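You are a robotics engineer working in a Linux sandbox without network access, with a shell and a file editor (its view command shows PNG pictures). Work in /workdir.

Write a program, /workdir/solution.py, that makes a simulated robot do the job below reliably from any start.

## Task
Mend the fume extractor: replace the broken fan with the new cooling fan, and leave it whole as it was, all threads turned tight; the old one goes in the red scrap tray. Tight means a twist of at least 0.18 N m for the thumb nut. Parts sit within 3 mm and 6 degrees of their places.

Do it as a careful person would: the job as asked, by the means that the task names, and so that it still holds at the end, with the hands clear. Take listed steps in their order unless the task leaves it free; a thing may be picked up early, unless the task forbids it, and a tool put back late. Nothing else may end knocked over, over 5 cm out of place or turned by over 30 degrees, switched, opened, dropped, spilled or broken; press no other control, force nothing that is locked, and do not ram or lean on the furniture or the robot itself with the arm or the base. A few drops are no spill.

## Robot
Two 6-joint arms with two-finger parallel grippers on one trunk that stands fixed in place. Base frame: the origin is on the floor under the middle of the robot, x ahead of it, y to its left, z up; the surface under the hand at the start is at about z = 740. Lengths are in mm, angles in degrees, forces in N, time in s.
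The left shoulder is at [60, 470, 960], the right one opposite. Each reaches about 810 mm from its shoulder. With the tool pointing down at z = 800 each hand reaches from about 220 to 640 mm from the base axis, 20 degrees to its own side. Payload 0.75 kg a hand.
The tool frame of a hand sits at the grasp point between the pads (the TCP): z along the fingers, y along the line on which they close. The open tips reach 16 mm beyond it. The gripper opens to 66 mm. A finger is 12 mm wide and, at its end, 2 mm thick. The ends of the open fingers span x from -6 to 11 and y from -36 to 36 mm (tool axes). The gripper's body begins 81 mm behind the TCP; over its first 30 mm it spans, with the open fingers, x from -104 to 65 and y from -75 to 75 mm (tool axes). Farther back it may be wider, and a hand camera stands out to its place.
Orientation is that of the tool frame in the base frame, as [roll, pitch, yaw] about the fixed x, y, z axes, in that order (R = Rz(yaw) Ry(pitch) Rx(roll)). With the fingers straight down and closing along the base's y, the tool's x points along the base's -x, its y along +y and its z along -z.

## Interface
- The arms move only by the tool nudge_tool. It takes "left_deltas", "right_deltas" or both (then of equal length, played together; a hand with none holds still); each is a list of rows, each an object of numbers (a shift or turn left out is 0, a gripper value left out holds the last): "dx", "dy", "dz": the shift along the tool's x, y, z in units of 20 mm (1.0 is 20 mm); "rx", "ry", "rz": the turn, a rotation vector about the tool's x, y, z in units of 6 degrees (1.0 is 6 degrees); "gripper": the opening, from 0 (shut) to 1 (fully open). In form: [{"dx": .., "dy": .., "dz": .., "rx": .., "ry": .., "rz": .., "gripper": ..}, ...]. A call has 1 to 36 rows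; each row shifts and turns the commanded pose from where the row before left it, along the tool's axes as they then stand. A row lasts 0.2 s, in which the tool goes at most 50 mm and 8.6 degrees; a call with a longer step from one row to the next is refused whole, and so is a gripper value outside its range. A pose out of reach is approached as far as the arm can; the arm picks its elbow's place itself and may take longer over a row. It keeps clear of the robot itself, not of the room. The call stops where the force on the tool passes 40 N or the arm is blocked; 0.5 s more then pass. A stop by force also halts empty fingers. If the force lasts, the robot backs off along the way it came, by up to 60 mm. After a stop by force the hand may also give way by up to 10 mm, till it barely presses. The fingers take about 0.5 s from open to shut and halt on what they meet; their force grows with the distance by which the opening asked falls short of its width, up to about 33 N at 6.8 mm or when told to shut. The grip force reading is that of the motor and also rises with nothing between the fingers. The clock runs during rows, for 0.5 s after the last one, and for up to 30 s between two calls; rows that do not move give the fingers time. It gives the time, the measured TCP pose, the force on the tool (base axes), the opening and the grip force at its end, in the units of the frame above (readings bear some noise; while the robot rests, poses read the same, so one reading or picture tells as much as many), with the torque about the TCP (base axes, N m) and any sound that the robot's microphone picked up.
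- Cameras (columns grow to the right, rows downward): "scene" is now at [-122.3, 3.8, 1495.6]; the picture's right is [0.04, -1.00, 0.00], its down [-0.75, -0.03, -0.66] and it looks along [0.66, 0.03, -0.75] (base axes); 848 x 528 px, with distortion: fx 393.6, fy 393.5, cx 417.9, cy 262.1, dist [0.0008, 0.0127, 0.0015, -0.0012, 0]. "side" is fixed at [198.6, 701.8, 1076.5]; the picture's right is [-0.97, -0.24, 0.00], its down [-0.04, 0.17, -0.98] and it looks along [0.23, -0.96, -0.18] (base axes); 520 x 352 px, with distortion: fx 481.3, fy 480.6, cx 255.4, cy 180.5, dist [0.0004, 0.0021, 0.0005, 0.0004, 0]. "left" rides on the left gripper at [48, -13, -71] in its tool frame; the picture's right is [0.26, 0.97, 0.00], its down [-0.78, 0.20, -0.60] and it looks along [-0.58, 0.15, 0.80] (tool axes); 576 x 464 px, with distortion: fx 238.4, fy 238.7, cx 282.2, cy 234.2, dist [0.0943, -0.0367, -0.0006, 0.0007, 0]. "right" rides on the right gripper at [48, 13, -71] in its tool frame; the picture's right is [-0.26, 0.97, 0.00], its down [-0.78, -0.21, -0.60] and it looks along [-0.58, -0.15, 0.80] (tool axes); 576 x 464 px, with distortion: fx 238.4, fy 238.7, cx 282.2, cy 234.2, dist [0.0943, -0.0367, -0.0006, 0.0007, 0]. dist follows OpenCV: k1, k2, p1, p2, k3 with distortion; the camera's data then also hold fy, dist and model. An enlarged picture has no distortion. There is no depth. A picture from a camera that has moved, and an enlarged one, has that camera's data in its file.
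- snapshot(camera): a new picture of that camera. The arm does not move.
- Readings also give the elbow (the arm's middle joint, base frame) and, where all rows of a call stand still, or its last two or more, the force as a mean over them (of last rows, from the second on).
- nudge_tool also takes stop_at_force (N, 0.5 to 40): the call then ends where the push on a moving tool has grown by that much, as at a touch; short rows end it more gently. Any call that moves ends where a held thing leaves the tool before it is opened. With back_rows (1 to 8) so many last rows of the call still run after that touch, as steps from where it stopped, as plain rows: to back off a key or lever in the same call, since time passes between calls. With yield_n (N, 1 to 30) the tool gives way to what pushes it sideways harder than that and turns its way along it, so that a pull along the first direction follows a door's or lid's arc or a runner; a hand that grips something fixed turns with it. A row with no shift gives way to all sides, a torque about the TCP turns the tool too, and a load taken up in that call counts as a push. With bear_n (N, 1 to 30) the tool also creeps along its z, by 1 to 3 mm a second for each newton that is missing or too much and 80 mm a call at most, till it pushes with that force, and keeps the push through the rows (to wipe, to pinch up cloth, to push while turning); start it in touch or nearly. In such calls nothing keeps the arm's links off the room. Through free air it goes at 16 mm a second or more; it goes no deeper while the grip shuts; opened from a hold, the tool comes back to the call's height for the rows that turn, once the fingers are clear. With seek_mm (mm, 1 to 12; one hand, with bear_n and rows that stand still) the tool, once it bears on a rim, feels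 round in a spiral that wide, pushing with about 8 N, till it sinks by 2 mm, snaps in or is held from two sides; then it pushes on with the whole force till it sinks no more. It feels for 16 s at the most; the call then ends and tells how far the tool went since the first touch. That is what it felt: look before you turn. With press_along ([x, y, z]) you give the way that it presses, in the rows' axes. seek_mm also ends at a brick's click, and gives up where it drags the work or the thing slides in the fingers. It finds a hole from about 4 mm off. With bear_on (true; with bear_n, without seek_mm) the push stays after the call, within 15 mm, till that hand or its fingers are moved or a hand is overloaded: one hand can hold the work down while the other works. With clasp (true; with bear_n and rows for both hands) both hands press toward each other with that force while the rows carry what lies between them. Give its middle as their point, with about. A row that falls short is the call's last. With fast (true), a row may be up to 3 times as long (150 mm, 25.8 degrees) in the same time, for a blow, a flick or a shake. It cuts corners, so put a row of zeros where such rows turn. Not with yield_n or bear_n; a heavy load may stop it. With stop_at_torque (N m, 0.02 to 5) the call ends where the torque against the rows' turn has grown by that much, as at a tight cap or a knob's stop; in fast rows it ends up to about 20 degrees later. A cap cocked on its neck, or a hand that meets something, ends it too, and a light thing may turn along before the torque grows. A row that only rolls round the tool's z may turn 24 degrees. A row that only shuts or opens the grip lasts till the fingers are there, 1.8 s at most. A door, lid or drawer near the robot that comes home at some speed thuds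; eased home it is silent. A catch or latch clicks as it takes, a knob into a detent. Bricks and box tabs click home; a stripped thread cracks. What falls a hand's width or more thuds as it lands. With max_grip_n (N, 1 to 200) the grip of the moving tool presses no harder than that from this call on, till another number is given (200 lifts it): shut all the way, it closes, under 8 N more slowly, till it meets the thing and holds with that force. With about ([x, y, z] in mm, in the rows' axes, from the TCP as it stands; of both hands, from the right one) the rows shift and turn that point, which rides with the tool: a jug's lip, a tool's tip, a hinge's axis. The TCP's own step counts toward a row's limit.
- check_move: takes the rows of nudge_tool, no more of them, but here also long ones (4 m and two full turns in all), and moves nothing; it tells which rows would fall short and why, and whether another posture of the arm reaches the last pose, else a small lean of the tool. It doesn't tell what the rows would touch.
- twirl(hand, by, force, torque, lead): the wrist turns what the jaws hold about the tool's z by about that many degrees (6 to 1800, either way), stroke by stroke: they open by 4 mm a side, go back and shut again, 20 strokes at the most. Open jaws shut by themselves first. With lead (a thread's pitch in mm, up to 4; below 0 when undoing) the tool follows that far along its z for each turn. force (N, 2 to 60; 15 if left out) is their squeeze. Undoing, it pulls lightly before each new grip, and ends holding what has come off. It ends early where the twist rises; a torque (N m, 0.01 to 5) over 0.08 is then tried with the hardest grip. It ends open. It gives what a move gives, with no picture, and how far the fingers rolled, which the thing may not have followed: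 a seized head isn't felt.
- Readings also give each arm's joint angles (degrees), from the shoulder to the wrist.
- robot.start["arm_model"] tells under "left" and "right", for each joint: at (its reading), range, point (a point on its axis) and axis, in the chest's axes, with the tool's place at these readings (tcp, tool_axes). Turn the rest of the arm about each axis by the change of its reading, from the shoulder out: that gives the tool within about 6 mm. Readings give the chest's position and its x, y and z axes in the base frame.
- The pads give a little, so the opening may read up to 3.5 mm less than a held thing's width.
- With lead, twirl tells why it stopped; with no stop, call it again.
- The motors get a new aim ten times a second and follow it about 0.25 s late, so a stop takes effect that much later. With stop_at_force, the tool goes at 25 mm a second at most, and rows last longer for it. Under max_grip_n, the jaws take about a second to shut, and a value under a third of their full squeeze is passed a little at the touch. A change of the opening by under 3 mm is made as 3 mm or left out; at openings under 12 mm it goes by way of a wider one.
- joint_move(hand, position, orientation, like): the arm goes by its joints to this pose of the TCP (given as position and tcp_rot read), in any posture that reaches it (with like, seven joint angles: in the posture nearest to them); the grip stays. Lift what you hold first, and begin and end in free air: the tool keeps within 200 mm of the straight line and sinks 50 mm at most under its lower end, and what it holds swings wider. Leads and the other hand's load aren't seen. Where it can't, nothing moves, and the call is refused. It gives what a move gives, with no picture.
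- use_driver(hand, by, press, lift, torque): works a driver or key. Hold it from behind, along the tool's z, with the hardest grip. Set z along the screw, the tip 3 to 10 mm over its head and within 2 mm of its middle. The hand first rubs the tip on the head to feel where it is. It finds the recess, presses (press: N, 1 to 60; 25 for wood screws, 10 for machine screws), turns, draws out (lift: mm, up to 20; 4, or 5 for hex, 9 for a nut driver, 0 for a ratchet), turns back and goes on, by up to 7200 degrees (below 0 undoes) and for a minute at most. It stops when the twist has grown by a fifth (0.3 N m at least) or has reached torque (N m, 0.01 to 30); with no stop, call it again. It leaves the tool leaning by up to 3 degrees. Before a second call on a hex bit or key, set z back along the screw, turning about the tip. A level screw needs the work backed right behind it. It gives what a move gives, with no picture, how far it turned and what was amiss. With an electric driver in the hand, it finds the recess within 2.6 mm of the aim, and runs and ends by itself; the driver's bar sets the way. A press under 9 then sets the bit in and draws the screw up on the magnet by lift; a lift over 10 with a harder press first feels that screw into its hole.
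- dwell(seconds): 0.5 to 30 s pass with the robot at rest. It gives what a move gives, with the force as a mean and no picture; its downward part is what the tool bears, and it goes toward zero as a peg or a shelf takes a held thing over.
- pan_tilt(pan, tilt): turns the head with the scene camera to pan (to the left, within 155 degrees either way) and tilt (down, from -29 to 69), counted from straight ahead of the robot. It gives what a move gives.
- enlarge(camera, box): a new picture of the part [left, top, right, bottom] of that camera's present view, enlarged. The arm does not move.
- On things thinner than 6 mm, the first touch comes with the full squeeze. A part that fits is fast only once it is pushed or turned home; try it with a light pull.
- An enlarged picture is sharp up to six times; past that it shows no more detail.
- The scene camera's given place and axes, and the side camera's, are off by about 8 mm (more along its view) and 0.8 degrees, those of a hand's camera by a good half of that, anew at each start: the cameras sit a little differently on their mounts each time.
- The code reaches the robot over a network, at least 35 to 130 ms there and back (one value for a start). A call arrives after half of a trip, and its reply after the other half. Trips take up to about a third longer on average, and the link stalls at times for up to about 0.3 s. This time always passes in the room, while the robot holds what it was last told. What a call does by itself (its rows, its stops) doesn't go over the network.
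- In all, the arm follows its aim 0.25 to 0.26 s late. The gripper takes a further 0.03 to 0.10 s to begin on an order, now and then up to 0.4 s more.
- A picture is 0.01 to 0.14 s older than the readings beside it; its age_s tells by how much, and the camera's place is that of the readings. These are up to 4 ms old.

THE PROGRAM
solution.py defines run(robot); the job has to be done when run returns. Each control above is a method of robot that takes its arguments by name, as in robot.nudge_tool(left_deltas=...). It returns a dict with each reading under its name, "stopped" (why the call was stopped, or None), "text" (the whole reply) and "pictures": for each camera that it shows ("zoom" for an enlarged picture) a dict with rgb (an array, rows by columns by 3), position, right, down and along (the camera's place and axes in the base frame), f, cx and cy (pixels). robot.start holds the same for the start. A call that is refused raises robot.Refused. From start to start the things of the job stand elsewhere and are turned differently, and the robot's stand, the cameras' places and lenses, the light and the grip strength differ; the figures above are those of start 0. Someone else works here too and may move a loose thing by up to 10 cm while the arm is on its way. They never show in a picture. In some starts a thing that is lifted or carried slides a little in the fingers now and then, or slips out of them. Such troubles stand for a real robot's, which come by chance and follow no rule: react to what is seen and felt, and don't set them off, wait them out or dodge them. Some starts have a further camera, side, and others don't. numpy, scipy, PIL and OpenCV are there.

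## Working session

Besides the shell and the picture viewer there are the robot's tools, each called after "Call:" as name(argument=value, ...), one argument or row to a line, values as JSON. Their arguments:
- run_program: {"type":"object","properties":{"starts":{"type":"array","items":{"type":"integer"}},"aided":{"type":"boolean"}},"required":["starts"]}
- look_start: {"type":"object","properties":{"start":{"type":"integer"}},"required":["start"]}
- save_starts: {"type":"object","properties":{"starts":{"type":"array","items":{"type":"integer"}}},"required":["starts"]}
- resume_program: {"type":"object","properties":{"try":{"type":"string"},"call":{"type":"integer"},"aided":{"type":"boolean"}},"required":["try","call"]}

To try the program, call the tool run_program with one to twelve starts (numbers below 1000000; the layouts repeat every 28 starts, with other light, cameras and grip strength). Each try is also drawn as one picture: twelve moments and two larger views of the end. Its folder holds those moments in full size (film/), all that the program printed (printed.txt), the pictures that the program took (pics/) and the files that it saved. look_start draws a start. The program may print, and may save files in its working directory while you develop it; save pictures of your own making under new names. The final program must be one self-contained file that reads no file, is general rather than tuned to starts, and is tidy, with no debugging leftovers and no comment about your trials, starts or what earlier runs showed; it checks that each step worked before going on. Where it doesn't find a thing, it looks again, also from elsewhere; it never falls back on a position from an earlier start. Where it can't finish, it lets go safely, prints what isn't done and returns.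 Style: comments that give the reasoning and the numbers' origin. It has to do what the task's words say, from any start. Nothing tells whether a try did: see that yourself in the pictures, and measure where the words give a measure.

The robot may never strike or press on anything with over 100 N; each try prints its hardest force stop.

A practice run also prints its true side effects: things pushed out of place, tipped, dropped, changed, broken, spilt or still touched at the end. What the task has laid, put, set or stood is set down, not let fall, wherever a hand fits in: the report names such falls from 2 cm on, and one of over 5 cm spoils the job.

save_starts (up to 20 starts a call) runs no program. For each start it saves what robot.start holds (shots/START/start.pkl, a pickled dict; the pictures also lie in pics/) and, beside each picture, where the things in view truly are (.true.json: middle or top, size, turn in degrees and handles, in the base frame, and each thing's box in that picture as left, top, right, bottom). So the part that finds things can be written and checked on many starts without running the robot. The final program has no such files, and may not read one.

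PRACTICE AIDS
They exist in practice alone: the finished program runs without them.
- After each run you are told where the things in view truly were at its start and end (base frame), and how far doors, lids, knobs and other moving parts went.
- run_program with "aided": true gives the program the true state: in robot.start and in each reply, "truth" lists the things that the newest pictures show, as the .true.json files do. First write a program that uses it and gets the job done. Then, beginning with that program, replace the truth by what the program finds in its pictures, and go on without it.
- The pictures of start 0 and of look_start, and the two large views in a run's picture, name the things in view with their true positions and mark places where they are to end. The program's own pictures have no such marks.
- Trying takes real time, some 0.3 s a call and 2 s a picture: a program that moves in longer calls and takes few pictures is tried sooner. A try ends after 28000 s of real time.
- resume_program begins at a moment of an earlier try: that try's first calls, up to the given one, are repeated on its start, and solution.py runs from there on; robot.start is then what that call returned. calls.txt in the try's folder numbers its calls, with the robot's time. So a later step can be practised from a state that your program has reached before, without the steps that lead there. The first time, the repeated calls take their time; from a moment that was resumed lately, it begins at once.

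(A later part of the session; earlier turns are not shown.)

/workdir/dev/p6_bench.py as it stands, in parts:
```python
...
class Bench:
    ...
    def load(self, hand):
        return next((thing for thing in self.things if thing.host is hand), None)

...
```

```bash
cd /workdir/dev; sed -n 371,730p p8_*.py; cat h.py build.sh
```

```text
            aim = hand.rest()
            # A free nut rises no farther. Four strokes after it seemed nearly free it surely is.
            spare -= lift > THREAD - 1.6
            if spare > 0:
                hand.play([aim, 0, hand.rolled(aim, -STROKE), self.plan.opening(nut), aim], max_grip_n=FIRM if lift < 0.5 else GENTLE)
                lift = self.nut_lift(hand, side)
                continue
            hand.play([aim, self.width(nut) - SQUEEZE, hand.rolled(aim, -STROKE)], max_grip_n=GENTLE)
            if self.comes_off(hand, side):
                self.lift(hand, 10)
                return self.put_aside(hand)
            lift, spare = self.reach_nut(hand, side, -STROKE), 3
        raise Trouble("the nut does not come undone")

    def start_nut(self, side):
        """Set a loose nut on its stud."""
        bench, nut, base = self.bench, self.bench.nuts[side], self.bench.base
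        hand, pose = self.pick(nut, Stop(nut.turns(base.pose() @ nut_seat(side)), base), lean=0)
        seat = inv(base.pose()) @ pose
        self.travel(hand, pose @ shift(z=70) @ inv(nut.local))
        bench.look(hand, base)  # from up here the camera sees the extractor's outline, not just the slots
        hand.move(base.pose() @ seat @ shift(z=26) @ inv(nut.local), step=12)
        bench.look(hand, base)
        self.land(hand, seat, STUD_TOP - DECK_Z - STACK_H, lambda: bench.look(hand, base))
        hand.move(base.pose() @ seat @ shift(z=THREAD - 3) @ inv(nut.local), step=2.5, force=TOUCHING)
        self.release(hand, nut, base)
        nut.local = nut_seat(side, THREAD)

    def screw_on(self, side):
        nut, quick = self.bench.nuts[side], 0
        if nut.host is not self.bench.base:
            self.start_nut(side)
            quick = 5  # of the 7 strokes that it takes; a quick one on a seated nut would drag the extractor round
        hand = self.nut_hand(side)
        self.reach_nut(hand, side, STROKE)
        for stroke in range(quick + 12):
            if stroke < quick:
                quick, tight = 0 if self.spin_on(hand, nut) else quick, False
            else:
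                tight = self.tighten(hand, nut)
            lift = self.nut_lift(hand, side)
            if tight and lift < 3.5:  # the camera is good to about 2 mm in height
                nut.local = nut_seat(side)
                return hand.move(shift(z=30) @ hand.pose(), step=10)
        raise Trouble("the nut does not come tight")

    def spin_on(self, hand, nut):
        """One quick, light stroke; tells whether the nut got hard to turn before its end."""
        hand.place(self.stroke_start(hand, nut, STROKE), tries=2)
        aim = hand.rest()
        pressed = aim + hand.pushing(aim, -3 * UP)
        snug = hand.play([aim, 0, pressed, hand.rolled(pressed, STROKE)], max_grip_n=GENTLE, stop_at_torque=0.15)
        back = hand.rest()
        hand.play([back, self.plan.opening(nut), np.r_[back[:5], aim[5]]])
        return snug

    def tighten(self, hand, nut):
        """One stroke with the full grip, in steps that shrink as the twist grows; tells whether the nut is tight.

        Once it is snug the twist grows by up to 0.027 N m a degree, and at 0.45 N m the whole extractor would turn."""
        hand.place(self.stroke_start(hand, nut, STROKE) @ shift(-1), tries=2)  # nearer the middle of the pads
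        first = hand.rest()
        hand.play([first, 0], max_grip_n=FIRM)
        start, turned, twists = hand.pose(), 0.0, [0.0, 0.0]
        while turned < STROKE - 10 and min(twists[-2:]) < TWIST and self.holds(hand, nut) and norm(hand.miss(start)[:2]) < 6:
            step = np.clip((0.4 - max(twists[-3:])) / 0.027, 2.0, 13.0)
            hand.play([hand.rolled(hand.aim, step)] * 2)
            turned += step
            twists.append(hand.read("torque")[2])
        tight = min(twists[-2:]) >= TWIST and self.holds(hand, nut)
        back = hand.rest()
        hand.play([back, self.plan.opening(nut), np.r_[back[:5], first[5]]])
        return tight

    # -- the cover and the fans

    def open_cover(self):
        for piece in self.bench.cover():
            if piece.host is self.bench.base:
                self.move_aside(piece)

    def note_fans(self, side):
        self.fan_side = side
        self.bench.old_fan.put(self.bench.base, fan_seat(side))
        self.bench.kept_fan.put(self.bench.base, fan_seat(-side))

    def find_broken(self):
        bench, base = self.bench, self.bench.base
        self.note_fans(1)  # either way round, their frames are part of what the open extractor looks like
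        for hand in bench.hands:
            self.park(hand)
        view = bench.scene_view(apply(base.pose(), [(120 * x, 70 * y, z) for x, y in SQUARE for z in (0, 100)]))
        light = {side: bench.hub_light(view, base.pose() @ fan_seat(side)) for side in SIDES}
        if abs(light[1] - light[-1]) < 0.5 or max(light.values()) < 0:
            raise Trouble("it is not plain which fan is broken")
        self.note_fans(min(light, key=light.get))

    def scrap_fan(self):
        bench = self.bench
        if bench.old_fan.host is not bench.tray:
            self.set_down(*self.pick(bench.old_fan, self.plan.in_tray()), bench.tray)

    def fit_fan(self):
        bench, base, fan = self.bench, self.bench.base, self.bench.new_fan
        hand, pose = self.pick(fan, self.plan.on_pegs(self.fan_side), lean=23)
        seat = inv(base.pose()) @ pose
        # The fans stand only 1 mm apart, so it passes its neighbour's top 3 mm farther out.
        for height in (70, 30, 14):
            goal = base.pose() @ shift(3 * self.fan_side, 0, height) @ seat @ inv(fan.local)
            if height == 70:
                self.travel(hand, goal)
            else:
                hand.move(goal, step=8)
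            bench.look(hand, base)
        self.land(hand, seat, 6, lambda: bench.look(hand, base))  # the pegs are 6 mm high
        hand.move(base.pose() @ seat @ shift(z=-3) @ inv(fan.local), step=2.5, force=TOUCHING)
        self.release(hand, fan, base)
        bench.measure(bench.look(hand, base, without=fan), fan, [3, 3, 4, 4, 4, 4])
        off = inv(seat) @ fan.local
        if norm(off[:3, 3]) > 2 or angle_of(off) > 4:
            raise Trouble("the new fan does not sit on its pegs")
        fan.local = seat

    def watch_cover(self, piece):
        """The cover hides the base from its own hand's camera, so two other cameras compare them.

        Neither tells distance well, but they look from different sides."""
        bench, base = self.bench, self.bench.base
        hand, guess = piece.host, piece.pose()
        points = [apply(t.pose(), [(x * t.half[0], y * t.half[1], z) for x, y in SQUARE for z in (0, 50)]) for t in (base, piece)]
        information, pull = [], []
        for view, tilt in ((bench.scene_view(points), 0.15), (bench.other(hand).close_view(points), 3)):
            hiders = view.hiders + [(make_jaws(hand.gap()).joined(GRIPPER), inv(view.pose) @ hand.pose())]
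            fit = sight(bench.masked(view, hiders, base), base.shape(True), base.shape(), base.pose(), 20, [10, 10, 10, tilt, tilt, 3])
            if fit.share > GOOD_FIT:
                view.pose = base.pose() @ inv(fit.pose) @ view.pose
                fit = sight(bench.masked(view, hiders, piece), piece.shape(True), piece.shape(), guess, 8, [4, 4, 4, 3, 3, 3])
            if fit.share > GOOD_FIT:
                information.append(fit.information)
                pull.append(fit.information @ twist(inv(guess) @ fit.pose))
        if not information:
            raise Trouble(f"the {piece.name} can't be made out from the side")
        stiffness = np.diag(1 / np.r_[5, 5, 2, np.radians([3, 3, 3])] ** 2)
        piece.local = piece.local @ untwist(np.linalg.solve(sum(information) + stiffness, sum(pull)))

    def put_on_studs(self, piece):
        bench, base, top = self.bench, self.bench.base, STUD_TOP - piece.seat[2, 3]
        hand, pose = self.pick(piece, Stop([base.pose() @ piece.seat], base), lean=23)
        self.travel(hand, pose @ shift(z=top + 17) @ inv(piece.local))
        watcher, (x, y) = bench.other(hand), pose[:2, 3]
        post = self.lookout(watcher, x - 30, y * watcher.side + 270, pose) @ shift(z=20) @ turn("y", -6)
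        watcher.move(watcher.drawn_in(post, SLACK), step=40)
        for _ in range(3):
            self.watch_cover(piece)
            self.land(hand, piece.seat, top, lambda: self.watch_cover(piece))
            # From here the studs guide it, and a correction would only jam it. Their play lets the
            # shroud's rim catch on the fans, so it first goes just past their tops.
            seated = shift(z=pose[2, 3] - piece.pose()[2, 3]) @ hand.pose()
            if all(self.sinks_to(hand, shift(z=height) @ seated) for height in (FAN_H - 10, -2)):
                self.release(hand, piece, base)
                piece.local = piece.seat
                return
            self.lift(hand, top + 9 - hand.miss(seated)[2])
        raise Trouble(f"the {piece.name} does not go down on the studs")

    def close_cover(self):
        for piece in self.bench.cover()[::-1]:
            if piece.host is not self.bench.base:
                self.put_on_studs(piece)
        self.bench.cover()

    # -- what has fallen

    def likely_places(self):
        """Where the things fell, then where the scene camera shows their colours."""
        bench = self.bench
        yield from (thing.middle() for thing in bench.fallen())
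        for thing in bench.fallen():
            yield from bench.patches(bench.unlike(self.whole_view(), thing), thing)[:3]

    def find_fallen(self):
        """Look closely and from several sides till some of the fallen things show; others may lie under them."""
        bench, visited, seen = self.bench, [], []
        for place in self.likely_places():
            if any(norm((place - other)[:2]) < 40 for other in visited):
                continue
            visited.append(place)
            hand = max(bench.hands, key=lambda hand: hand.slack(shift(*place) @ DOWN))
            for yaw, back in ((0, 40), (-65, 100), (65, 100)):  # a layer on edge only shows from the side
                post = upright((max(place[0], 320), place[1], 960), hand.bearing(shift(*place)) + yaw * hand.side) @ shift(-back) @ DOWN
                try:
                    self.travel(hand, hand.drawn_in(post, SLACK), opening=66)
                except Trouble as trouble:
                    print(f"Looking from elsewhere, since {trouble}.")
                    continue
                seen += bench.spot(hand, place, [thing for thing in bench.fallen() if thing not in seen])
                if bench.fallen()[0] in seen:  # of the layers, the one that was on top
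                    break
            if seen:
                return seen
        raise Trouble(f"the fallen {bench.fallen()[0].name} was not found")

    def settle(self, thing):
        """A fallen thing can stay as it is if it lies face up: free on the board, or at its place on the studs."""
        bench, base, pose = self.bench, self.bench.base, thing.pose()
        if not thing.fallen or thing.tip or tilt_of(pose) > 10:
            return
        off = (inv(base.pose()) @ pose)[:3, 3]
        for side, nut in bench.nuts.items():
            lift = off - nut_seat(side)[:3, 3]
            if nut is thing and norm(lift[:2]) < 7 and lift[2] < 10:
                nut.put(base, nut_seat(side, np.clip(lift[2], 0, THREAD)))
                nut.fallen = False
        if thing in bench.layers and norm(off - thing.seat[:3, 3]) < 4:
            for layer in bench.layers[bench.layers.index(thing):]:  # nothing else could hold it at that height
                layer.put(base, layer.seat)
                layer.fallen = False
        elif abs(pose[2, 3] - BOARD_Z) < 7 and bench.inset(pose[:3, 3]) > 20 and self.plan.can_take(thing):
            thing.fallen = False
            bench.lay(thing, pose, 3)

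    def drag(self, thing):
        """Draw a thing that can't be gripped as it lies a little way with the shut fingertips."""
        hand, tool, way = self.plan.drag_plan(thing)
        touch = inv(thing.pose()) @ tool
        self.travel(hand, shift(z=thing.top() - tool[2, 3] + 55) @ tool, opening=66)
        self.bench.look(hand, thing)
        tool = thing.pose() @ touch
        hand.move(shift(z=12) @ tool, opening=0, step=8)
        self.sinks_to(hand, tool)
        sink = (tool[2, 3] - TIP - BOARD_Z - thing.height) * (20 < tilt_of(thing.pose()) < 78)
        hand.move(shift(*way - sink * UP) @ tool, step=3, force=4 * unit(way) - 5 * UP)
        hand.move(raised(hand.pose()), step=10, force=TOUCHING)
        thing.local = shift(*way) @ thing.local

    def retrieve(self):
        """Get all that has fallen to lie face up and free, the uppermost first."""
        bench, rounds = self.bench, itertools.count()
        while bench.fallen():
            if next(rounds) == 12:
                raise Trouble("what has fallen does not come to lie face up")
            seen = self.find_fallen()
            bench.see_clutter(self.whole_view())
            for thing in seen:
                self.settle(thing)
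            if any(thing.fallen for thing in seen):
                thing = min((thing for thing in seen if thing.fallen), key=lambda thing: (thing.fumbled, -thing.middle()[2]))
                thing.fumbled += 1
                if self.plan.can_take(thing):
                    self.move_aside(thing, max(LEANS))
                else:
                    self.drag(thing)
                thing.fumbled -= 1

    # -- the whole

    def stand_back(self):
        """Leave what is gripped but not carried, note what has slipped out, and take the hands out of the way."""
        bench = self.bench
        for hand in bench.hands:
            thing = bench.load(hand)
            if thing is bench.base:
                self.release(hand, thing)
            elif thing is not None and self.holds(hand, thing):
                self.lift(hand, max(TRAVEL_Z - hand.pose()[2, 3], 0))
            elif thing is not None:
                print(f"The {thing.name} has slipped out of the hand.")
                bench.drop(thing)
            if bench.load(hand) is None and hand.gap() < 36:
                hand.play([hand.rest(), 38])
        for hand in sorted(bench.hands, key=lambda hand: -hand.pose()[2, 3]):
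            self.park(hand)

    def empty_hands(self):
        bench = self.bench
        for hand in bench.hands:
            if bench.load(hand) is not None:
                with contextlib.suppress(Trouble):  # then it counts as missed
                    bench.look(hand)
                thing = bench.load(hand)
                bench.see_clutter(self.whole_view())
                self.put_aside(hand, looking=False)
                if thing.missed:
                    bench.drop(thing)
                self.park(hand)

    def recover(self):
        """See where things are now, and get all that is loose to lie face up on the board."""
        bench = self.bench
        self.empty_hands()
        for thing in (*bench.loose(), *bench.nuts.values()):
            if thing.missed > 1 and thing.local is not None and thing not in (bench.base, bench.tray):
                bench.drop(thing)
        if not bench.fallen():  # or it might cover what is looked for
            self.survey()
        self.retrieve()
        bench.clutter = bench.clutter[:0]

    def check_work(self):
        """With the hands clear, see that the parts are still where they were put."""
        bench = self.bench
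        self.survey()
        for part in (bench.old_fan, bench.stack, *bench.nuts.values()):
            bench.measure(bench.scene_view(apply(part.host.pose(), part.host.shape().tops)), part, [3, 3, 3, 3, 3, 3])

    def attempt(self, step):
        """Do a step; after trouble, stand back, see where things are now and try it again."""
        for tried in range(TRIES):
            try:
                if tried:
                    self.stand_back()
                if tried and self.home is not None:
                    self.recover()
                return step()
            except FAILURES as trouble:
                print(f"Try {tried + 1} failed, since {trouble}.")
        raise Trouble(f"{TRIES} tries failed")

    def give_up(self):
        for step in (self.stand_back, self.empty_hands):
            try:
                step()
            except FAILURES as trouble:
                print(f"The hands may not be clear, since {trouble}.")

    def steps(self):
        return [("find the things", self.get_ready),
                ("bring the extractor within reach", self.make_room),
                ("take off the first nut", lambda: self.unscrew(-1)),
                ("take off the second nut", lambda: self.unscrew(1)),
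                ("lift off the cover", self.open_cover),
                ("find the broken fan", self.find_broken),
                ("put the broken fan in the scrap tray", self.scrap_fan),
                ("fit the new fan", self.fit_fan),
                ("put the cover back", self.close_cover),
                ("screw on the first nut", lambda: self.screw_on(1)),
                ("screw on the second nut", lambda: self.screw_on(-1)),
                ("slide the extractor back", self.slide_home),
                ("check the work", self.check_work)]


def run(robot):
    job = Job(robot)
    steps = job.steps()
    for done, (_, step) in enumerate(steps):
        try:
            job.attempt(step)
        except Trouble:
            job.give_up()
            print("Not done: " + "; ".join(name for name, _ in steps[done:]) + ".")
            return
    print("The extractor is mended and the broken fan lies in the scrap tray.")


# ---- development harness
import pickle, json, os, traceback, sys
np.set_printoptions(precision=1, suppress=True, linewidth=220)
def tw(T): v=twist(T); v[3:]=np.degrees(v[3:]); return v
CALLS=[0]; TRUTH={}; LOG=open('log.txt','w'); NOW=[0]; NV=[0]
def log(*a): print('[%d %.0f]'%(CALLS[0],NOW[0]),*a,file=LOG,flush=True)
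_call=Link.call
def _counted(self,name,**a):
    CALLS[0]+=1
    r=_call(self,name,**a); NOW[0]=self.state['time_s']
    for t in r.get('truth',[]):
        if 'centre' in t and 'yaw' in t and not any(w in t['name'] for w in ('leaflet','cloth')): TRUTH.setdefault(CALLS[0],[]).append((t['name'].split()[-1] if 'broken' not in t['name'] else 'broken',[int(c) for c in t['centre']],t['yaw'],t['tilt']))
    if name=='nudge_tool':
        h='left' if 'left_deltas' in a else 'right'; rows=a[h+'_deltas']
        extra=[l for l in r['text'].split('\n') if l and not l.startswith(('left','right','chest','head','time','stops so far'))]; extra=[e.replace('; the commanded pose is now the measured one','') for e in extra]
        log(' ',h[0],len(rows),[round(x['gripper']*66) for x in rows if 'gripper' in x] or '',np.array(r[h+'_position']),'F',np.array(r[h+'_wrist_force']),'Tz',r[h+'_torque'][2],'gap',r[h+'_finger_gap'],'grip %.0f'%r[h+'_finger_force'] if r[h+'_finger_force']>3 else '','q6 %.1f'%r[h+'_joint angles'][-1] if abs(r[h+'_torque'][2])>0.12 else '',extra or '')
        if extra and not any(w in str(extra) for w in ('torque grew','first touch','stopped in row')): print('!',CALLS[0],str(extra)[:80])
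    return r
Link.call=_counted
_sight=sight
def sight(view,plain,full,guess,reach,spread,**k):
    f=_sight(view,plain,full,guess,reach,spread,**k); fr=sys._getframe(1)
    t=fr.f_locals.get('part') or (fr.f_locals.get('load') if fr.f_locals.get('load') is not None and reach==6 else fr.f_locals.get('thing'))
    if fr.f_code.co_name=='watch_cover': t=fr.f_locals['piece' if reach==8 else 'base']
    if fr.f_code.co_name=='recognise': RECO.append((f.count,round(f.share,2),int(np.degrees(np.arccos(np.clip(f.pose[2,2],-1,1)))),int(f.pose[2,3]))); return f
    log('   fit',fr.f_code.co_name,getattr(t,'name',''),'%.2f'%f.share,f.count,tw(inv(guess)@f.pose))
    if f.share<0.7 and fr.f_code.co_name!='search' or KEEP:
        NV[0]+=1
        pickle.dump(dict(pic=dict(rgb=view.rgb,f=view.f[0],fy=view.f[1],cx=view.c[0],cy=view.c[1],dist=view.dist,position=view.pose[:3,3],right=view.pose[:3,0],down=view.pose[:3,1],along=view.pose[:3,2]),hiders=[(s.blocks,p) for s,p in view.hiders],full=full.__dict__,plain=plain.__dict__,guess=guess,pose=f.pose,reach=reach,spread=spread),open('v%04d_%d.pkl'%(CALLS[0],NV[0]),'wb'))
    return f
KEEP=False; RECO=[]
def _wrap(cls,name,after=None):
    f=getattr(cls,name)
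    def g(self,*a,**k):
        if after is None: log(name,*[x.name for x in a if hasattr(x,'name')])
        r=f(self,*a,**k)
        if after: after(self,a,r)
        return r
    setattr(cls,name,g)
for n in ('grasp','release','set_down','land','slide','survey','tighten','spin_on','lift','stand_back','retrieve','put_on_studs'): _wrap(Job,n)
_wrap(Hand,'fix',lambda h,a,r:log('   err',h.name,np.degrees(h.error[:6]),h.error[6:]))
_wrap(Hand,'find_fingers',lambda h,a,r:log('   fingers',r,tw(h.mount)))
_wrap(Job,'nut_lift',lambda j,a,r:log('   LIFT %.1f'%r,(inv(nut_seat(a[1]))@j.bench.nuts[a[1]].local)[:2,3]))
_wrap(Planner,'choose',lambda p,a,r:log('   choose',a[0].name,r and (r[0].name,'lean %.0f'%np.degrees(np.arcsin(-r[1][2,0])),[np.r_[P[:3,3],yaw_of(P)] for P in r[2]])))
_wrap(Planner,'working_pose',lambda p,a,r:log('   working',r is not None and np.r_[r[:2,3],yaw_of(r)]))
_wrap(Hand,'seek')
_wrap(Bench,'find_load',lambda b,a,r:log('   load',tw(inv(DOWN)@a[2].local)[:3]*[-1,1,-1],'tilt %.0f'%tilt_of(a[2].local)))
SEEN={}
def _obs(b,a,r):
    if CALLS[0] in TRUTH:
        new=[t for t in TRUTH[CALLS[0]] if t[0] not in ('board',) and t not in SEEN.get(t[0],[])]
        for n in set(t[0] for t in new): SEEN[n]=[t for t in TRUTH[CALLS[0]] if t[0]==n]
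        if new: log('   T',' '.join('%s%s/%g/%g'%(t[0],str(t[1]).replace(' ',''),t[2],t[3]) for t in new))
_wrap(Bench,'look',_obs); _wrap(Job,'watch_cover',lambda j,a,r:(log('   rel',tw(inv(j.bench.base.pose()@a[0].seat)@a[0].pose())),_obs(j,a,r)))
def _reco(b,a,r):
    view,t,pt=a; NV[0]+=1; _obs(b,a,r); log('   RECO',t.name,pt,r is not None and np.r_[apply(r,t.height/2*UP),yaw_of(r),np.degrees(np.arccos(np.clip(r[2,2],-1,1)))],sorted(RECO)[::-1][:9:4]); RECO.clear()
    pickle.dump(dict(pic=dict(rgb=view.rgb,f=view.f[0],fy=view.f[1],cx=view.c[0],cy=view.c[1],dist=view.dist,position=view.pose[:3,3],right=view.pose[:3,0],down=view.pose[:3,1],along=view.pose[:3,2]),hiders=[(s.blocks,p) for s,p in view.hiders],full=t.shape().__dict__,name=t.name,point=pt,pose=shift(*pt) if r is None else r),open('r%04d.pkl'%CALLS[0],'wb'))
_rec=Bench.recognise; _wrap(Bench,"recognise",_reco)
# saboteur: lets go of a carried thing in mid-move
SAB={}; STEP=[0]; JOB=[None]; _play=Hand.play
def _sab(self,path,opening=None,**o):
    b=JOB[0].bench if JOB[0] else None; t=b and b.load(self); k=STEP[0]
    if SAB.get(k) and t is not None and t is not b.base and not any(np.isscalar(e) for e in path) and sys._getframe(2).f_code.co_name!='comes_off':
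        if SAB[k]>len(path): SAB[k]-=len(path)
        else:
            n=SAB.pop(k); log('SABOTAGE',t.name,sys._getframe(2).f_code.co_name); print('[sab %s %d]'%(t.name,CALLS[0]),end=' ')
            if n>2: _play(self,path[:n-2])
            plan=[];aim=self.aim
            for e in path[max(n-2,0):n+2]: plan+=self.rows(aim,e); aim=e
            rows=[r for r,_ in plan]; rows[min(1,len(rows)-1)]['gripper']=min(1,(self.gap()+9)/66); rows+=[{'dx':0.0}]*4+[{'gripper':(self.gap()-8)/66}]
            self.link.call('nudge_tool',**{self.name+'_deltas':rows[:36]}); self.rebase(); raise Trouble('sabotage')
    return _play(self,path,opening,**o)
Hand.play=_sab
def state(job): return ' '.join('%s%s'%(t.name.split()[0],np.r_[t.pose()[:3,3],yaw_of(t.pose())].round().astype(int)) for t in job.bench.things if t.local is not None)
def save(job,k):
    b=job.bench; b.link.call('dwell',seconds=0.5); idx=lambda h:None if h is None else ('h',b.hands.index(h)) if isinstance(h,Hand) else ('t',b.things.index(h))
    o=b.overview
    pickle.dump(dict(k=k,calls=CALLS[0],pictures={n:dict(p,rgb=np.asarray(p['rgb'])//255) for n,p in START[0]['pictures'].items() if n in ('left','right')},start={n:v for n,v in START[0].items() if n!='pictures'},hands=[{n:v for n,v in h.__dict__.items() if n not in('link','chain','camera')} for h in b.hands],things=[(idx(t.host),t.local,t.doubt) for t in b.things],board=b.board,overview=o.__dict__,job={n:v for n,v in job.__dict__.items() if n not in('bench','plan')}),open('ck%d.pk'%k,'wb'))
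START=[None]
def load_job(robot,path):
    d=pickle.load(open('/workdir/runs/'+path,'rb')); 
    class R: start=dict(d['start'],pictures=d.get('pictures') or pickle.load(open('/workdir/shots/%s/start.pkl'%path.split('/')[0].split('start')[1],'rb'))['pictures'])
    START[0]=R.start; job=Job(R); b=job.bench; b.link.robot=robot; b.link.state=robot.start; CALLS[0]=d['calls']
    for h,v in zip(b.hands,d['hands']): h.__dict__.update(v)
    for t,(i,local,doubt) in zip(b.things,d['things']): t.put(None if i is None else (b.hands if i[0]=='h' else b.things)[i[1]],local); t.doubt=doubt
    b.board=d['board']; b.overview=View.__new__(View); b.overview.__dict__.update(d['overview']); job.__dict__.update(d['job'])
    return job,d['k']
def run_steps(robot,path=None,last=99,pre=None):
    if path: job,first=load_job(robot,path)
    else: job,first=Job(robot),0; START[0]=robot.start
    PRE=[pre] if pre else []
    for k,(name,step) in list(enumerate(job.steps()))[first:last]:
        log('STEP',k,name); STEP[0]=k; JOB[0]=job
        def logged():
            try:
                if PRE: PRE.pop()(job); raise Trouble('pre')
                return step()
            except Exception: log(traceback.format_exc()); print('(%d)'%CALLS[0],end=' '); raise
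        rec=Job.recover
        def lrec():
            try: return rec(job)
            except Exception: log(traceback.format_exc()); print('(%d)'%CALLS[0],end=' '); raise
        job.recover=lrec
        try: job.attempt(logged); del job.recover
        except Exception as e:
            print('FAILED',k,name,CALLS[0],repr(e)); log(traceback.format_exc()); print(state(job))
            try: job.give_up()
            except Exception as e: print('give_up crashed',repr(e))
            return job
        save(job,k+1); log('DONE',state(job)); log('CK %d@%d'%(k+1,CALLS[0]))
    print('all done',CALLS[0]); return job
#!/bin/bash
# usage: build.sh 'python code for run' -> solution.py = program parts + harness + that code
cd /workdir
(cat dev/p[0-9]_*.py dev/h.py; echo; echo "$1") > solution.py
python3 -c "import ast;ast.parse(open('/workdir/solution.py').read())"
```

```bash
cd /workdir/dev; cat f.sh l.sh; ./l.sh 061_start240 84 96 | cut -c1-220
```

```text
#!/bin/bash
# f.sh run from to [keep-regex of T things]
grep -v "fit \|err \|^ \|^Trace\|^$\|\]   [lr] " /workdir/runs/$1/log.txt | awk -F'[][ ]' -v a=$2 -v b=$3 '/^\[/{p=($2>=a && $2<=b)} p' | grep -v "lift \|release\|stand_back\|survey\|Traceback\|retrieve\|set_down\|grasp\|^During" | python3 -c "
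import sys,re
keep='${4:-nut}'
for l in sys.stdin:
    l=re.sub(' +',' ',l.rstrip().replace('array','').replace('<run_path>.',''))
    if ' T ' in l:
        h,t=l.split(' T '); t=[w for w in t.split() if re.match(keep,w)]
        if not t: continue
        l=h+' T '+' '.join(t)
    l=re.sub(r'(\d)\.\d*',r'\1',l) if 'choose' in l else l
    if 'RECO' in l: l=re.sub(r'\[\(.*?\)(.*)',lambda m:m.group(0).split(')')[0]+')',l)
    print(l[:170])
"
#!/bin/bash
# l.sh run from to [drop-regex]
awk -F'[][ ]' -v a=$2 -v b=$3 '/^\[/{p=($2>=a && $2<=b)} p' /workdir/runs/$1/log.txt | grep -v "^ \|^Trace\|^$\|^During" | grep -v "${4:-zzzz}" | sed 's/  */ /g; s/array//g; s/<run_path>.//' | cut -c1-${W:-150}
[84 172] DONE extractor[411 -40 748 109] scrap[ 418 -295 748 139] cover[411 -40 788 109] new[ 352 -146 749 90] thumb[ 547 -266 748 32] thumb[390 22 83
[84 172] CK 3@84
[84 172] STEP 3 take off the second nut
[85 176] r 16 [ 302.3 -407.7 980.2] F [ 4.1 1.4 -0.7] Tz -0.03 gap 38.4 
[86 182] l 29 [38] [379. 38.5 901.2] F [-6.1 7.3 -0.5] Tz 0.01 gap 38.0 
[87 182] fit look extractor 0.96 417 [-0.4 1.5 1.2 0.2 0.2 0.1]
[87 182] err left [ 0.3 0.2 -0.1 -4.5 -0.5 -2.2] [ 1. -20.7 -1.1]
[88 184] l 5 [378. 37.2 874.1] F [-1. 1.5 1. ] Tz 0.02 gap 38.0 
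[89 184] fit look extractor 0.97 352 [ 0. 0.4 -0.4 0.1 -0. -0.1]
[89 184] err left [ 0.3 0.2 -0.1 -4.6 -0.5 -2.2] [ 1. -20.8 -1. ]
[89 184] fit measure thumb nut 0.95 63 [-0.1 -0.1 0.1 0. 0. -0. ]
[89 184] LIFT 0.0 [-0.1 -0. ]
[90 185] l 3 [376.5 36.5 856.6] F [-1.7 1.5 1.7] Tz 0.03 gap 38.0 
[91 186] l 2 [379.5 35. 866.7] F [ 3.9 -6.4 -1.9] Tz 0.04 gap 38.0 
[92 189] l 29 [0, 38] [389.7 42.7 866.7] F [ 1.8 -3.1 0.5] Tz 0.05 gap 0.0 grip 26 ['stopped in row 6 (left hand): the held thing left the tool']
[93 190] Traceback (most recent call last):
Trouble: the left hand was stopped: stopped in row 6 (left hand): the held thing left the tool; the commanded pose is now the measured one
[93 190] stand_back
[94 191] l 2 [38] [390.8 43.7 867.6] F [-1.8 2.7 -0.5] Tz -0.01 gap 38.0 
[95 196] l 22 [305.7 427. 983.7] F [ 4.7 -1.1 0.6] Tz -0.01 gap 38.0 
[95 196] survey
[96 196] fit survey extractor 0.88 617 [ 2.7 1.9 -0.6 -0.3 0.1 1.7]
[96 196] fit survey scrap tray 0.86 65 [ 0.3 0.1 -1.7 -0.5 -1.4 -0. ]
[96 196] fit survey new fan 0.79 181 [ 0.2 0.4 0.8 -0.1 -0.3 0.2]
[96 196] fit survey thumb nut 0.83 55 [-0.9 0.1 -1.5 0.2 0.3 -0. ]
[96 196] retrieve
```

```bash
cd /workdir/dev; grep -n "STEP" ../runs/061_start234/log.txt; awk '/STEP 6/,/STEP 7/' ../runs/061_start234/log.txt | cut -c1-200
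```

```text
1:[0 0] STEP 0 find the things
29:[18 26] STEP 1 bring the extractor within reach
75:[36 59] STEP 2 take off the first nut
176:[81 170] STEP 3 take off the second nut
288:[133 295] STEP 4 lift off the cover
328:[155 333] STEP 5 find the broken fan
332:[158 338] STEP 6 put the broken fan in the scrap tray
370:[176 368] STEP 7 fit the new fan
442:[210 406] STEP 8 put the cover back
497:[240 452] STEP 9 screw on the first nut
706:[372 632] STEP 10 screw on the second nut
909:[499 810] STEP 11 slide the extractor back
941:[519 848] STEP 12 check the work
[158 338] STEP 6 put the broken fan in the scrap tray
[158 338]    choose broken fan ('right', 'lean -8', [array([392.6, -25.3, 788. , 122.9]), array([ 326.1, -357.8,  752. , -155.8])])
[158 338] grasp right broken fan
[159 344]   r 23 [62] [395.5 -31.6 897.9] F [-8.  -9.1 -2. ] Tz 0.02 gap 62.1   
[160 345]   r 4  [396.  -31.6 864.2] F [1.8 2.1 2.1] Tz 0.04 gap 62.1   
[161 345]    fit look extractor 0.95 320 [ 0.4 -2.7  0.9 -0.9 -0.3 -0.1]
[161 345]    err right [-0.4  0.   0.1  0.6 -1.7  2.5] [-7.7 -1.5  1.2]
[161 345]    T fan[363,22,798]/-57/0 broken[391,-20,798]/-57/0
[162 347]   r 6  [396.1 -30.9 828.2] F [2.4 2.  0.9] Tz 0.01 gap 62.1   
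[163 347]    fit look extractor 0.97 308 [-0.1  0.2 -0.7  0.1 -0.   0. ]
[163 347]    err right [-0.4 -0.   0.1  0.6 -1.8  2.5] [-7.8 -1.6  1.5]
[163 347]    fit measure broken fan 0.96 139 [ 0.1  0.1  0.3  0.5 -0.   0.1]
[164 349]   r 5  [395.3 -31.  808.1] F [-0.2 -0.6  3.1] Tz 0.04 gap 62.1   
[165 350]   r 2 [41] [396.4 -30.8 808. ] F [-0.9 -0.8 -0.3] Tz -0.01 gap 48.9 grip 32  
[165 350] lift right
[166 352]   r 5  [396.9 -30.9 824.6] F [ 0.1 -0.9 -4.7] Tz -0.02 gap 48.9 grip 32  
[167 352]    fit find_load broken fan 0.90 142 [-0.3  0.2  0.3 -0.5  0.1 -0.2]
[167 352]    load [ 0.6 -0.  21.2] tilt 8
[167 352]    T base[377,1,797]/-57/0 broken[391,-21,815]/-57/1
[167 352] set_down right scrap tray
[168 357]   r 23  [ 333.6 -356.5  900.6] F [ 5.   3.9 -2.1] Tz -0.03 gap 48.9 grip 33  
[169 359]   r 6  [ 332.6 -356.8  828.7] F [0.5 1.3 2.7] Tz -0.05 gap 48.9 grip 33  
[170 359]    fit find_load broken fan 0.70 110 [-0.1  0.  -0.   0.1 -0.1 -0.1]
[170 359]    load [ 0.6 -0.  21.2] tilt 8
[170 359]    fit look scrap tray 0.90 27 [-5.8  1.7 -6.6  0.8 -3.3  0. ]
[170 359]    err right [-0.6  0.3 -0.2  1.1 -1.7  2.2] [-11.2   0.4   7.8]
[170 359]    T broken[328,-354,817]/25/1
[171 362]   r 8  [ 335.8 -359.5  775.5] F [0.3 1.7 2.8] Tz -0.1 gap 48.9 grip 33  
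[172 363]   r 5  [ 337.6 -359.2  773.3] F [-6.9 -3.3 37.7] Tz -0.04 gap 48.9 grip 32  
[172 363] release right broken fan scrap tray
[173 364]   r 2 [62] [ 338.  -358.8  772.8] F [-2.5 -0.8 -1.5] Tz 0.03 gap 61.8   
[174 366]   r 5  [ 340.1 -357.8  798.4] F [-0.9 -0.3 -5. ] Tz 0.03 gap 61.8   
[175 366]    fit look scrap tray 0.65 138 [ 1.4  0.1  0.1  0.6 -1.3  0.1]
[175 366]    err right [-0.8 -0.1  0.3  0.5 -2.6  2.2] [-12.4   2.    7.8]
[175 366]    T shroud[466,-181,760]/29/0 broken[333,-357,762]/26/0 tray[329,-354,763]/-34/0
[175 366]    fit measure broken fan 0.75 107 [ 0.2 -0.   0.3 -0.1 -0.6 -0. ]
[176 368] DONE extractor[378  -4 748 123] scrap[ 327 -358  748  145] cover[ 467 -184  748 -151] new[ 326 -227  748   18] broken[ 330 -358  759 -155] sound[365  17 788 123] thumb[ 326 -143  748  119] t
[176 368] CK 7@176
[176 368] STEP 7 fit the new fan
```

```bash
cd /workdir/runs; grep -h "fit look scrap tray" 05[5-9]_*/log.txt 06*/log.txt | awk '{$1="";$2="";print}' | sed 's/fit look scrap tray//; s/  */ /g' | sort -k2 -n | head -70; sed -n 89,94p 061_start240/calls.txt | cut -c1-700
```

```text
 0.73 16 [-0. -7.1 -3.4 -2.7 -6.9 -0.9]
 1.00 21 [-3.6 -6.4 -0.9 -0.3 -0.2 -0.8]
 0.85 22 [ 6.8 0.2 -1.9 6.5 -11.2 2.4]
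 0.70 23 [ 5.3 0.3 -3.6 -0.3 0. -1.1]
 0.78 25 [-1.5 2.1 -1.4 -1.3 -1.5 0.1]
 0.96 25 [-2.6 -5.9 -0.9 0.3 -0.5 -0.5]
 0.73 27 [ 2.5 -3.4 -1. 0.7 -0.6 -0.3]
 0.90 27 [-5.8 1.7 -6.6 0.8 -3.3 0. ]
 0.72 28 [-0.2 1.3 1.9 0.4 -0.2 0.8]
 0.78 28 [ 6.2 0.6 -1.3 2.2 0.5 -1.9]
 0.74 29 [ 3.1 8.7 -0.5 0.8 -2.6 -1.6]
 0.77 30 [-0.4 3.6 -3.9 -0.6 0.9 -0.4]
 0.81 30 [-7.1 0. -3.2 0.9 0.2 0.1]
 0.76 31 [ 0.9 1.7 -0.9 -1. 2.3 -0. ]
 0.76 31 [ 1.5 -2.4 -2. 0.3 -0. -0.5]
 0.76 31 [ 4. -0.5 -1.2 0.7 -1.6 0.4]
 0.76 31 [-2.3 3.3 -1.3 0.1 -0.5 0.7]
 0.79 31 [-4. -0.2 -0.9 0. -0.9 0.1]
 0.77 33 [-0.4 0.3 -1.1 0.4 -0.1 -0.2]
 0.77 34 [ 0. -1. -1.7 0.2 -0.1 0.2]
 0.77 34 [-1.2 -4.4 -1.9 -0.4 -0.2 -0. ]
 0.83 34 [ 1.7 1.4 -0.7 1.5 0.7 1.1]
 0.76 35 [-2.4 -3.4 -3.3 -0.5 1.3 -0.8]
 0.78 35 [-2. -5.9 0.2 -0.2 0. -0. ]
 0.78 35 [-3.4 -3.7 -0.3 0.4 -0.8 -0.2]
 0.78 35 [-6.5 -7.1 3.8 -1. 2.2 0.5]
 0.81 35 [-1.3 -0.7 -1.8 0.2 0.8 -0.5]
 0.78 36 [ 4.8 2.4 0.7 1.4 0.2 -0.9]
 0.78 36 [-2. -8.1 0.3 -0.1 -1.7 -0.1]
 0.78 36 [-2.3 -6.4 -2.5 -0.9 1.5 0.4]
 0.82 37 [ 1.2 -1.5 -3.2 3.1 -4. 0.4]
 0.79 38 [ 0.3 -0.9 -3.7 -1.7 1.3 0.8]
 0.80 39 [-2.5 -0.2 -1. -0.5 -1.5 -0.3]
 0.81 39 [-1.3 -4.6 -1.1 -0.8 -0.5 0. ]
 0.83 39 [-3.3 -5.3 1. -0.5 -0.1 -0.4]
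 0.65 138 [ 1.4 0.1 0.1 0.6 -1.3 0.1]
 0.66 144 [-0.5 1.1 0.6 1.1 0.5 -0. ]
 0.64 145 [ 0. 0.3 0.2 0.1 -0. 0. ]
 0.65 150 [-0.7 1. -2.3 0.8 1.1 -0. ]
 0.65 152 [ 0.4 -0.1 0.6 -0.2 -0.5 -0. ]
 0.80 159 [-0.4 -0.1 0.4 0.1 0.5 -0.1]
 0.75 160 [ 0.3 0. -0.3 -0.1 -0.4 0.1]
 0.72 161 [-0.6 -0.1 -0.7 0. 0.7 0.2]
 0.71 162 [ 0.1 0.9 -0.4 1.1 0. -0.1]
 0.81 165 [ 0. 0.4 -0.1 0.2 0.4 0. ]
 0.72 166 [-0.3 0.2 0.1 -0.2 0.4 0. ]
 0.80 167 [-0.2 0.4 -0.1 0.8 0.1 -0. ]
 0.69 168 [-0. 0.9 -5.3 1.3 0.1 -0.3]
 0.71 168 [ 0.8 -0.3 1. 0.2 -0.4 0. ]
 0.72 168 [ 0.1 -0. 0. -0.1 0. 0. ]
 0.78 169 [-0.1 -0.4 0.4 -0.3 0.1 0.1]
 0.75 171 [-0.2 0.1 0.3 -0.2 0.5 -0.2]
 0.74 172 [ 0.2 -0.2 0.5 0.1 -0.1 0.1]
 0.75 172 [ 0.1 0.1 -0.1 0. 0.3 -0.1]
 0.76 178 [-0. -0. 0.2 -0.2 0.1 0. ]
 0.79 180 [-0.7 -1.3 -0.4 -0.1 0.2 -0.1]
 0.81 180 [ 0.3 -0.3 -0. 0.2 -0. 0.1]
 0.75 182 [ 0.2 0.8 0.7 0.5 -0.8 0. ]
 0.78 183 [ 0.4 0.5 0.3 0.7 -0. 0. ]
 0.76 185 [-0. -0.2 -0.5 0.7 0.1 -0. ]
 0.79 185 [-0.3 0.1 -0.7 0.1 -0.1 -0. ]
 0.82 186 [ 0.2 0.3 0.3 -0. 0.4 -0.1]
 0.77 189 [ 0.2 0.5 -0.1 0.6 0.1 0.3]
 0.79 189 [ 0.1 -0.2 -0.1 0.1 -0.1 0.1]
 0.75 191 [ 0.1 1. 0.1 0.6 0.4 -0. ]
 0.77 191 [-0.1 0.1 0.4 -0.1 -0. -0.1]
 0.79 192 [ 0.2 0.1 0. -0.1 0.4 -0.1]
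 0.80 192 [ 0.3 0.8 -0.2 0.7 0.1 -0. ]
 0.80 194 [-0. -0.1 0.3 0.1 0. 0. ]
 0.82 200 [ 0.2 0.5 -0.2 0.3 0.2 -0.1]
89 184.2 s snapshot
90 185.4 s nudge_tool
91 186.4 s nudge_tool
92 188.7 s nudge_tool
93 189.5 s joint_move
94 190.7 s nudge_tool
```

```bash
cd /workdir/dev; cat sum.py; python3 sum.py 061
```

```text
import glob,re,sys,numpy as np
for d in sorted(glob.glob('/workdir/runs/%03d_start*'%int(sys.argv[1]))):
    L=open(d+'/log.txt').read().split('\n'); step=0; rel=0; F={}; tz={}; seeks=0; n={}; last=0; ws=[]
    for l in L:
        m=re.search(r'\[(\d+) \d+\] STEP (\d+)',l)
        if m: n[step]=int(m.group(1))-last; last=int(m.group(1)); step=int(m.group(2))
        if ' rel ' in l: rel+=1
        if '] seek' in l: seeks+=1
        m=re.search(r'fit watch_cover \w+ (\S+)',l)
        if m: ws.append(float(m.group(1)))
        m=re.search(r'F \[(.*?)\] Tz (\S+)',l)
        if m:
            f=np.linalg.norm(np.array(m.group(1).split(),float)); F[step]=max(F.get(step,0),f); tz[step]=max(tz.get(step,0),float(m.group(2)))
    print(d[-8:],'calls',[n.get(k) for k in range(12)],'rel',rel,'minshare %.2f'%min(ws or [0]),'seek',seeks,'Fmax %d@%d'%(max(F.values()),max(F,key=F.get)),'Tz',tz.get(9),tz.get(10))
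start228 calls [18, 13, 43, 45, 21, 3, 20, 42, 44, 123, 127, 20] rel 6 minshare 0.69 seek 0 Fmax 17@11 Tz 0.37 0.38
start229 calls [18, 14, 44, 50, 21, 3, 22, 32, 35, 132, 137, 17] rel 5 minshare 0.72 seek 0 Fmax 13@2 Tz 0.38 0.46
start230 calls [18, 13, 46, 58, 21, 3, 18, 31, 38, 125, 137, 18] rel 5 minshare 0.67 seek 0 Fmax 15@10 Tz 0.36 0.39
start231 calls [18, 18, 51, 51, 20, 3, 20, 38, 40, 145, 181, 18] rel 6 minshare 0.72 seek 1 Fmax 16@11 Tz 0.37 0.36
start232 calls [18, 14, 47, 49, 23, 3, 20, 41, 40, 121, 137, 17] rel 6 minshare 0.59 seek 0 Fmax 16@6 Tz 0.4 0.36
start234 calls [18, 18, 45, 52, 22, 3, 18, 34, 30, 132, 127, 20] rel 3 minshare 0.65 seek 0 Fmax 38@6 Tz 0.36 0.36
start235 calls [18, 13, 50, 51, 20, 3, 20, 56, 39, 137, 126, 17] rel 5 minshare 0.69 seek 0 Fmax 20@6 Tz 0.34 0.38
start236 calls [18, 15, 50, 51, 20, 3, 18, 43, 41, 137, 129, 17] rel 6 minshare 0.76 seek 0 Fmax 14@11 Tz 0.33 0.32
start237 calls [18, 14, 45, 48, 21, 3, 21, 33, 32, 126, 131, 17] rel 3 minshare 0.72 seek 0 Fmax 17@11 Tz 0.3 0.39
start238 calls [18, 13, 49, 56, 24, 3, 37, 58, 42, 136, 144, 17] rel 5 minshare 0.79 seek 0 Fmax 15@1 Tz 0.34 0.39
start239 calls [18, 13, 41, 50, 20, 3, 19, 34, 31, 131, 131, 17] rel 3 minshare 0.73 seek 0 Fmax 12@7 Tz 0.39 0.36
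start240 calls [18, 18, 48, 66, 21, 3, 19, 41, 51, 145, 135, 18] rel 7 minshare 0.49 seek 1 Fmax 17@11 Tz 0.36 0.34
```

```bash
cd /workdir/runs; python3 - <<'E'
import pickle,glob,numpy as np
np.set_printoptions(precision=2,suppress=True,linewidth=200)
for d in sorted(glob.glob('061_*')):
    for k in (3,11):
        c=pickle.load(open(d+'/ck%d.pk'%k,'rb'))
        print(d[-3:],k,*[ (h['drag'][:3],h['sag'][1:3]) for h in c['hands']])
E
cd ../dev; ./l.sh 061_start240 96 135 "fit\|err\|T " | head -60
```

```text
228 3 (array([0.86, 0.94, 0.89]), array([-0.  ,  0.02])) (array([1.25, 0.94, 0.8 ]), array([ 0.08, -0.1 ]))
228 11 (array([1.26, 0.91, 1.17]), array([-0.21,  0.13])) (array([1.59, 0.97, 0.94]), array([ 0.47, -0.91]))
229 3 (array([0.94, 0.97, 1.04]), array([ 0.22, -0.16])) (array([1.05, 0.99, 1.13]), array([ 0.24, -0.03]))
229 11 (array([1.39, 0.9 , 0.78]), array([ 0.3 , -0.24])) (array([1.31, 0.92, 0.95]), array([ 0.45, -0.31]))
230 3 (array([1.05, 0.91, 0.84]), array([ 0.01, -0.05])) (array([1.13, 0.92, 1.12]), array([-0.08, -0.02]))
230 11 (array([0.98, 0.96, 0.7 ]), array([ 0.14, -0.14])) (array([1.01, 0.89, 1.22]), array([ 0.16, -0.34]))
231 3 (array([0.95, 0.91, 0.9 ]), array([ 0.17, -0.15])) (array([1.43, 0.94, 0.97]), array([ 0.04, -0.08]))
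231 11 (array([0.87, 0.88, 0.94]), array([ 0.08, -0.17])) (array([1.48, 0.88, 0.97]), array([ 0.01, -0.07]))
232 3 (array([0.82, 0.98, 0.9 ]), array([ 0.16, -0.3 ])) (array([1.29, 0.93, 1.  ]), array([ 0.11, -0.32]))
232 11 (array([1.31, 0.94, 1.26]), array([0.04, 0.2 ])) (array([1.36, 0.9 , 1.28]), array([ 0.07, -0.75]))
234 3 (array([0.93, 0.88, 0.94]), array([ 0.1 , -0.12])) (array([1.26, 0.91, 0.91]), array([ 0.16, -0.07]))
234 11 (array([1.09, 0.99, 0.82]), array([ 0.32, -0.11])) (array([1.26, 0.84, 1.11]), array([-0.01, -0.16]))
235 3 (array([1.15, 0.95, 1.05]), array([ 0.16, -0.14])) (array([1.28, 0.93, 1.23]), array([-0.  ,  0.14]))
235 11 (array([1.22, 0.85, 0.71]), array([ 0.08, -0.22])) (array([1.6 , 0.86, 1.07]), array([-0.38,  0.69]))
236 3 (array([0.9 , 0.95, 1.15]), array([ 0.11, -0.13])) (array([1.29, 1.  , 1.04]), array([ 0.01, -0.08]))
236 11 (array([0.7 , 0.9 , 0.96]), array([0.06, 0.06])) (array([1.51, 0.81, 1.  ]), array([-0.23,  0.07]))
237 3 (array([1.08, 0.94, 0.96]), array([ 0.1, -0.1])) (array([1.26, 0.78, 1.02]), array([-0.16,  0.24]))
237 11 (array([1.2 , 0.84, 0.75]), array([ 0.08, -0.16])) (array([1.6 , 0.9 , 0.69]), array([0.1 , 0.07]))
238 3 (array([1.48, 0.85, 0.73]), array([ 0.16, -0.21])) (array([1.17, 0.94, 1.05]), array([ 0.13, -0.08]))
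238 11 (array([1.58, 0.98, 1.  ]), array([-0.  , -0.48])) (array([0.96, 0.86, 0.94]), array([ 0.18, -0.3 ]))
239 3 (array([0.86, 0.89, 1.05]), array([ 0.11, -0.07])) (array([1.24, 0.94, 0.96]), array([-0.01, -0.02]))
239 11 (array([1.42, 0.86, 0.91]), array([ 0.15, -0.11])) (array([1.39, 0.89, 1.03]), array([ 0.05, -0.07]))
240 3 (array([1.08, 1.07, 1.03]), array([ 0.18, -0.17])) (array([1.12, 0.92, 0.76]), array([ 0.01, -0.1 ]))
240 11 (array([1.19, 0.9 , 0.7 ]), array([-0.1 ,  0.06])) (array([1.28, 0.87, 1.15]), array([-1.65,  1.75]))
[96 196] retrieve
[97 203] l 29 [38] [370.5 35.7 904. ] F [-4.9 7.9 -1.2] Tz 0.05 gap 38.0 
[99 205] l 5 [372.7 36.3 875.6] F [ 0.2 -1.3 1.8] Tz -0.04 gap 38.0 
[100 206] l 2 [372.7 37.3 875.9] F [ 5. -7.6 -1.7] Tz 0.0 gap 38.0 
[102 207] l 4 [373.6 36.4 857.1] F [ 0.4 -0.8 2.1] Tz -0.02 gap 38.0 
[103 208] l 2 [373.8 37.1 855.3] F [ 6.6 -8.4 -1.4] Tz -0.01 gap 38.0 
[104 215] l 29 [0, 38] [375.7 36.2 857.4] F [ 4. -4.7 0.2] Tz -0.05 gap 38.0 
[106 216] l 2 [374.9 37.3 859.7] F [ 0.4 -0.4 -3.7] Tz -0.02 gap 38.0 
[107 223] l 29 [0, 38] [375.3 37.7 861.8] F [ 1. -1.3 -0.6] Tz -0.01 gap 37.8 
[109 230] l 29 [0, 38] [376.3 37. 862.5] F [ 4.5 -4.8 1.4] Tz -0.05 gap 38.0 
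[111 232] l 2 [375.2 37.7 862.5] F [ 2.5 -3.8 -0.8] Tz -0.02 gap 38.0 
[112 239] l 29 [0, 38] [375.6 37.7 863.9] F [-0.7 1.3 0. ] Tz -0.02 gap 38.4 
[114 240] l 2 [376.1 36.8 862.7] F [-5.7 8.2 -0.1] Tz 0.03 gap 38.4 
[115 241] l 2 [375.5 36.1 862.6] F [ 2.3 -3.2 1.5] Tz -0.03 gap 38.4 
[116 249] l 29 [0, 38] [375.6 35.1 863.6] F [ 0.6 -0.7 -0.7] Tz -0.02 gap 38.4 
[118 250] l 2 [374. 38.2 861.8] F [ 6.8 -9.3 -1.2] Tz -0.02 gap 38.4 
[119 251] l 2 [373.9 38.4 862. ] F [-0.8 0.1 -2.8] Tz 0.02 gap 38.4 
[120 258] l 29 [0, 38] [374.4 38.2 863.4] F [ 1. -0.9 0.3] Tz 0.03 gap 38.4 
[122 259] l 2 [373.5 39.2 863.4] F [ 1. -0.4 -0.1] Tz -0.01 gap 38.4 
[123 266] l 29 [0, 38] [373.8 39.9 862.9] F [-0.8 0.3 -0.1] Tz -0.02 gap 38.4 
[125 268] l 2 [374.1 38.2 864.3] F [ 1.7 -1. 0.6] Tz 0.0 gap 38.4 
[126 269] l 2 [372.8 39.6 864.3] F [-2.1 3.2 -1.5] Tz 0.0 gap 38.4 
[127 276] l 29 [0, 38] [372.9 39.4 865.5] F [ 4. -6.1 0.2] Tz -0.01 gap 38.4 
[129 284] l 29 [0, 38] [373.9 39.1 866.9] F [-1.3 1.3 -0.8] Tz 0.03 gap 38.2 
[131 285] l 2 [373. 39.9 865.1] F [ 6.2 -9. -0.4] Tz 0.0 gap 38.2 
[132 293] l 29 [0, 38] [373.6 40.1 867.9] F [-3.5 5.3 -0.5] Tz 0.02 gap 37.6 
[134 294] l 2 [373.6 39.4 866.1] F [ 2.3 -2.2 1.6] Tz -0.02 gap 37.6 
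[135 301] l 29 [0, 38] [374. 39.3 866.4] F [ 0.9 -1.3 -1.6] Tz 0.01 gap 37.8 
```

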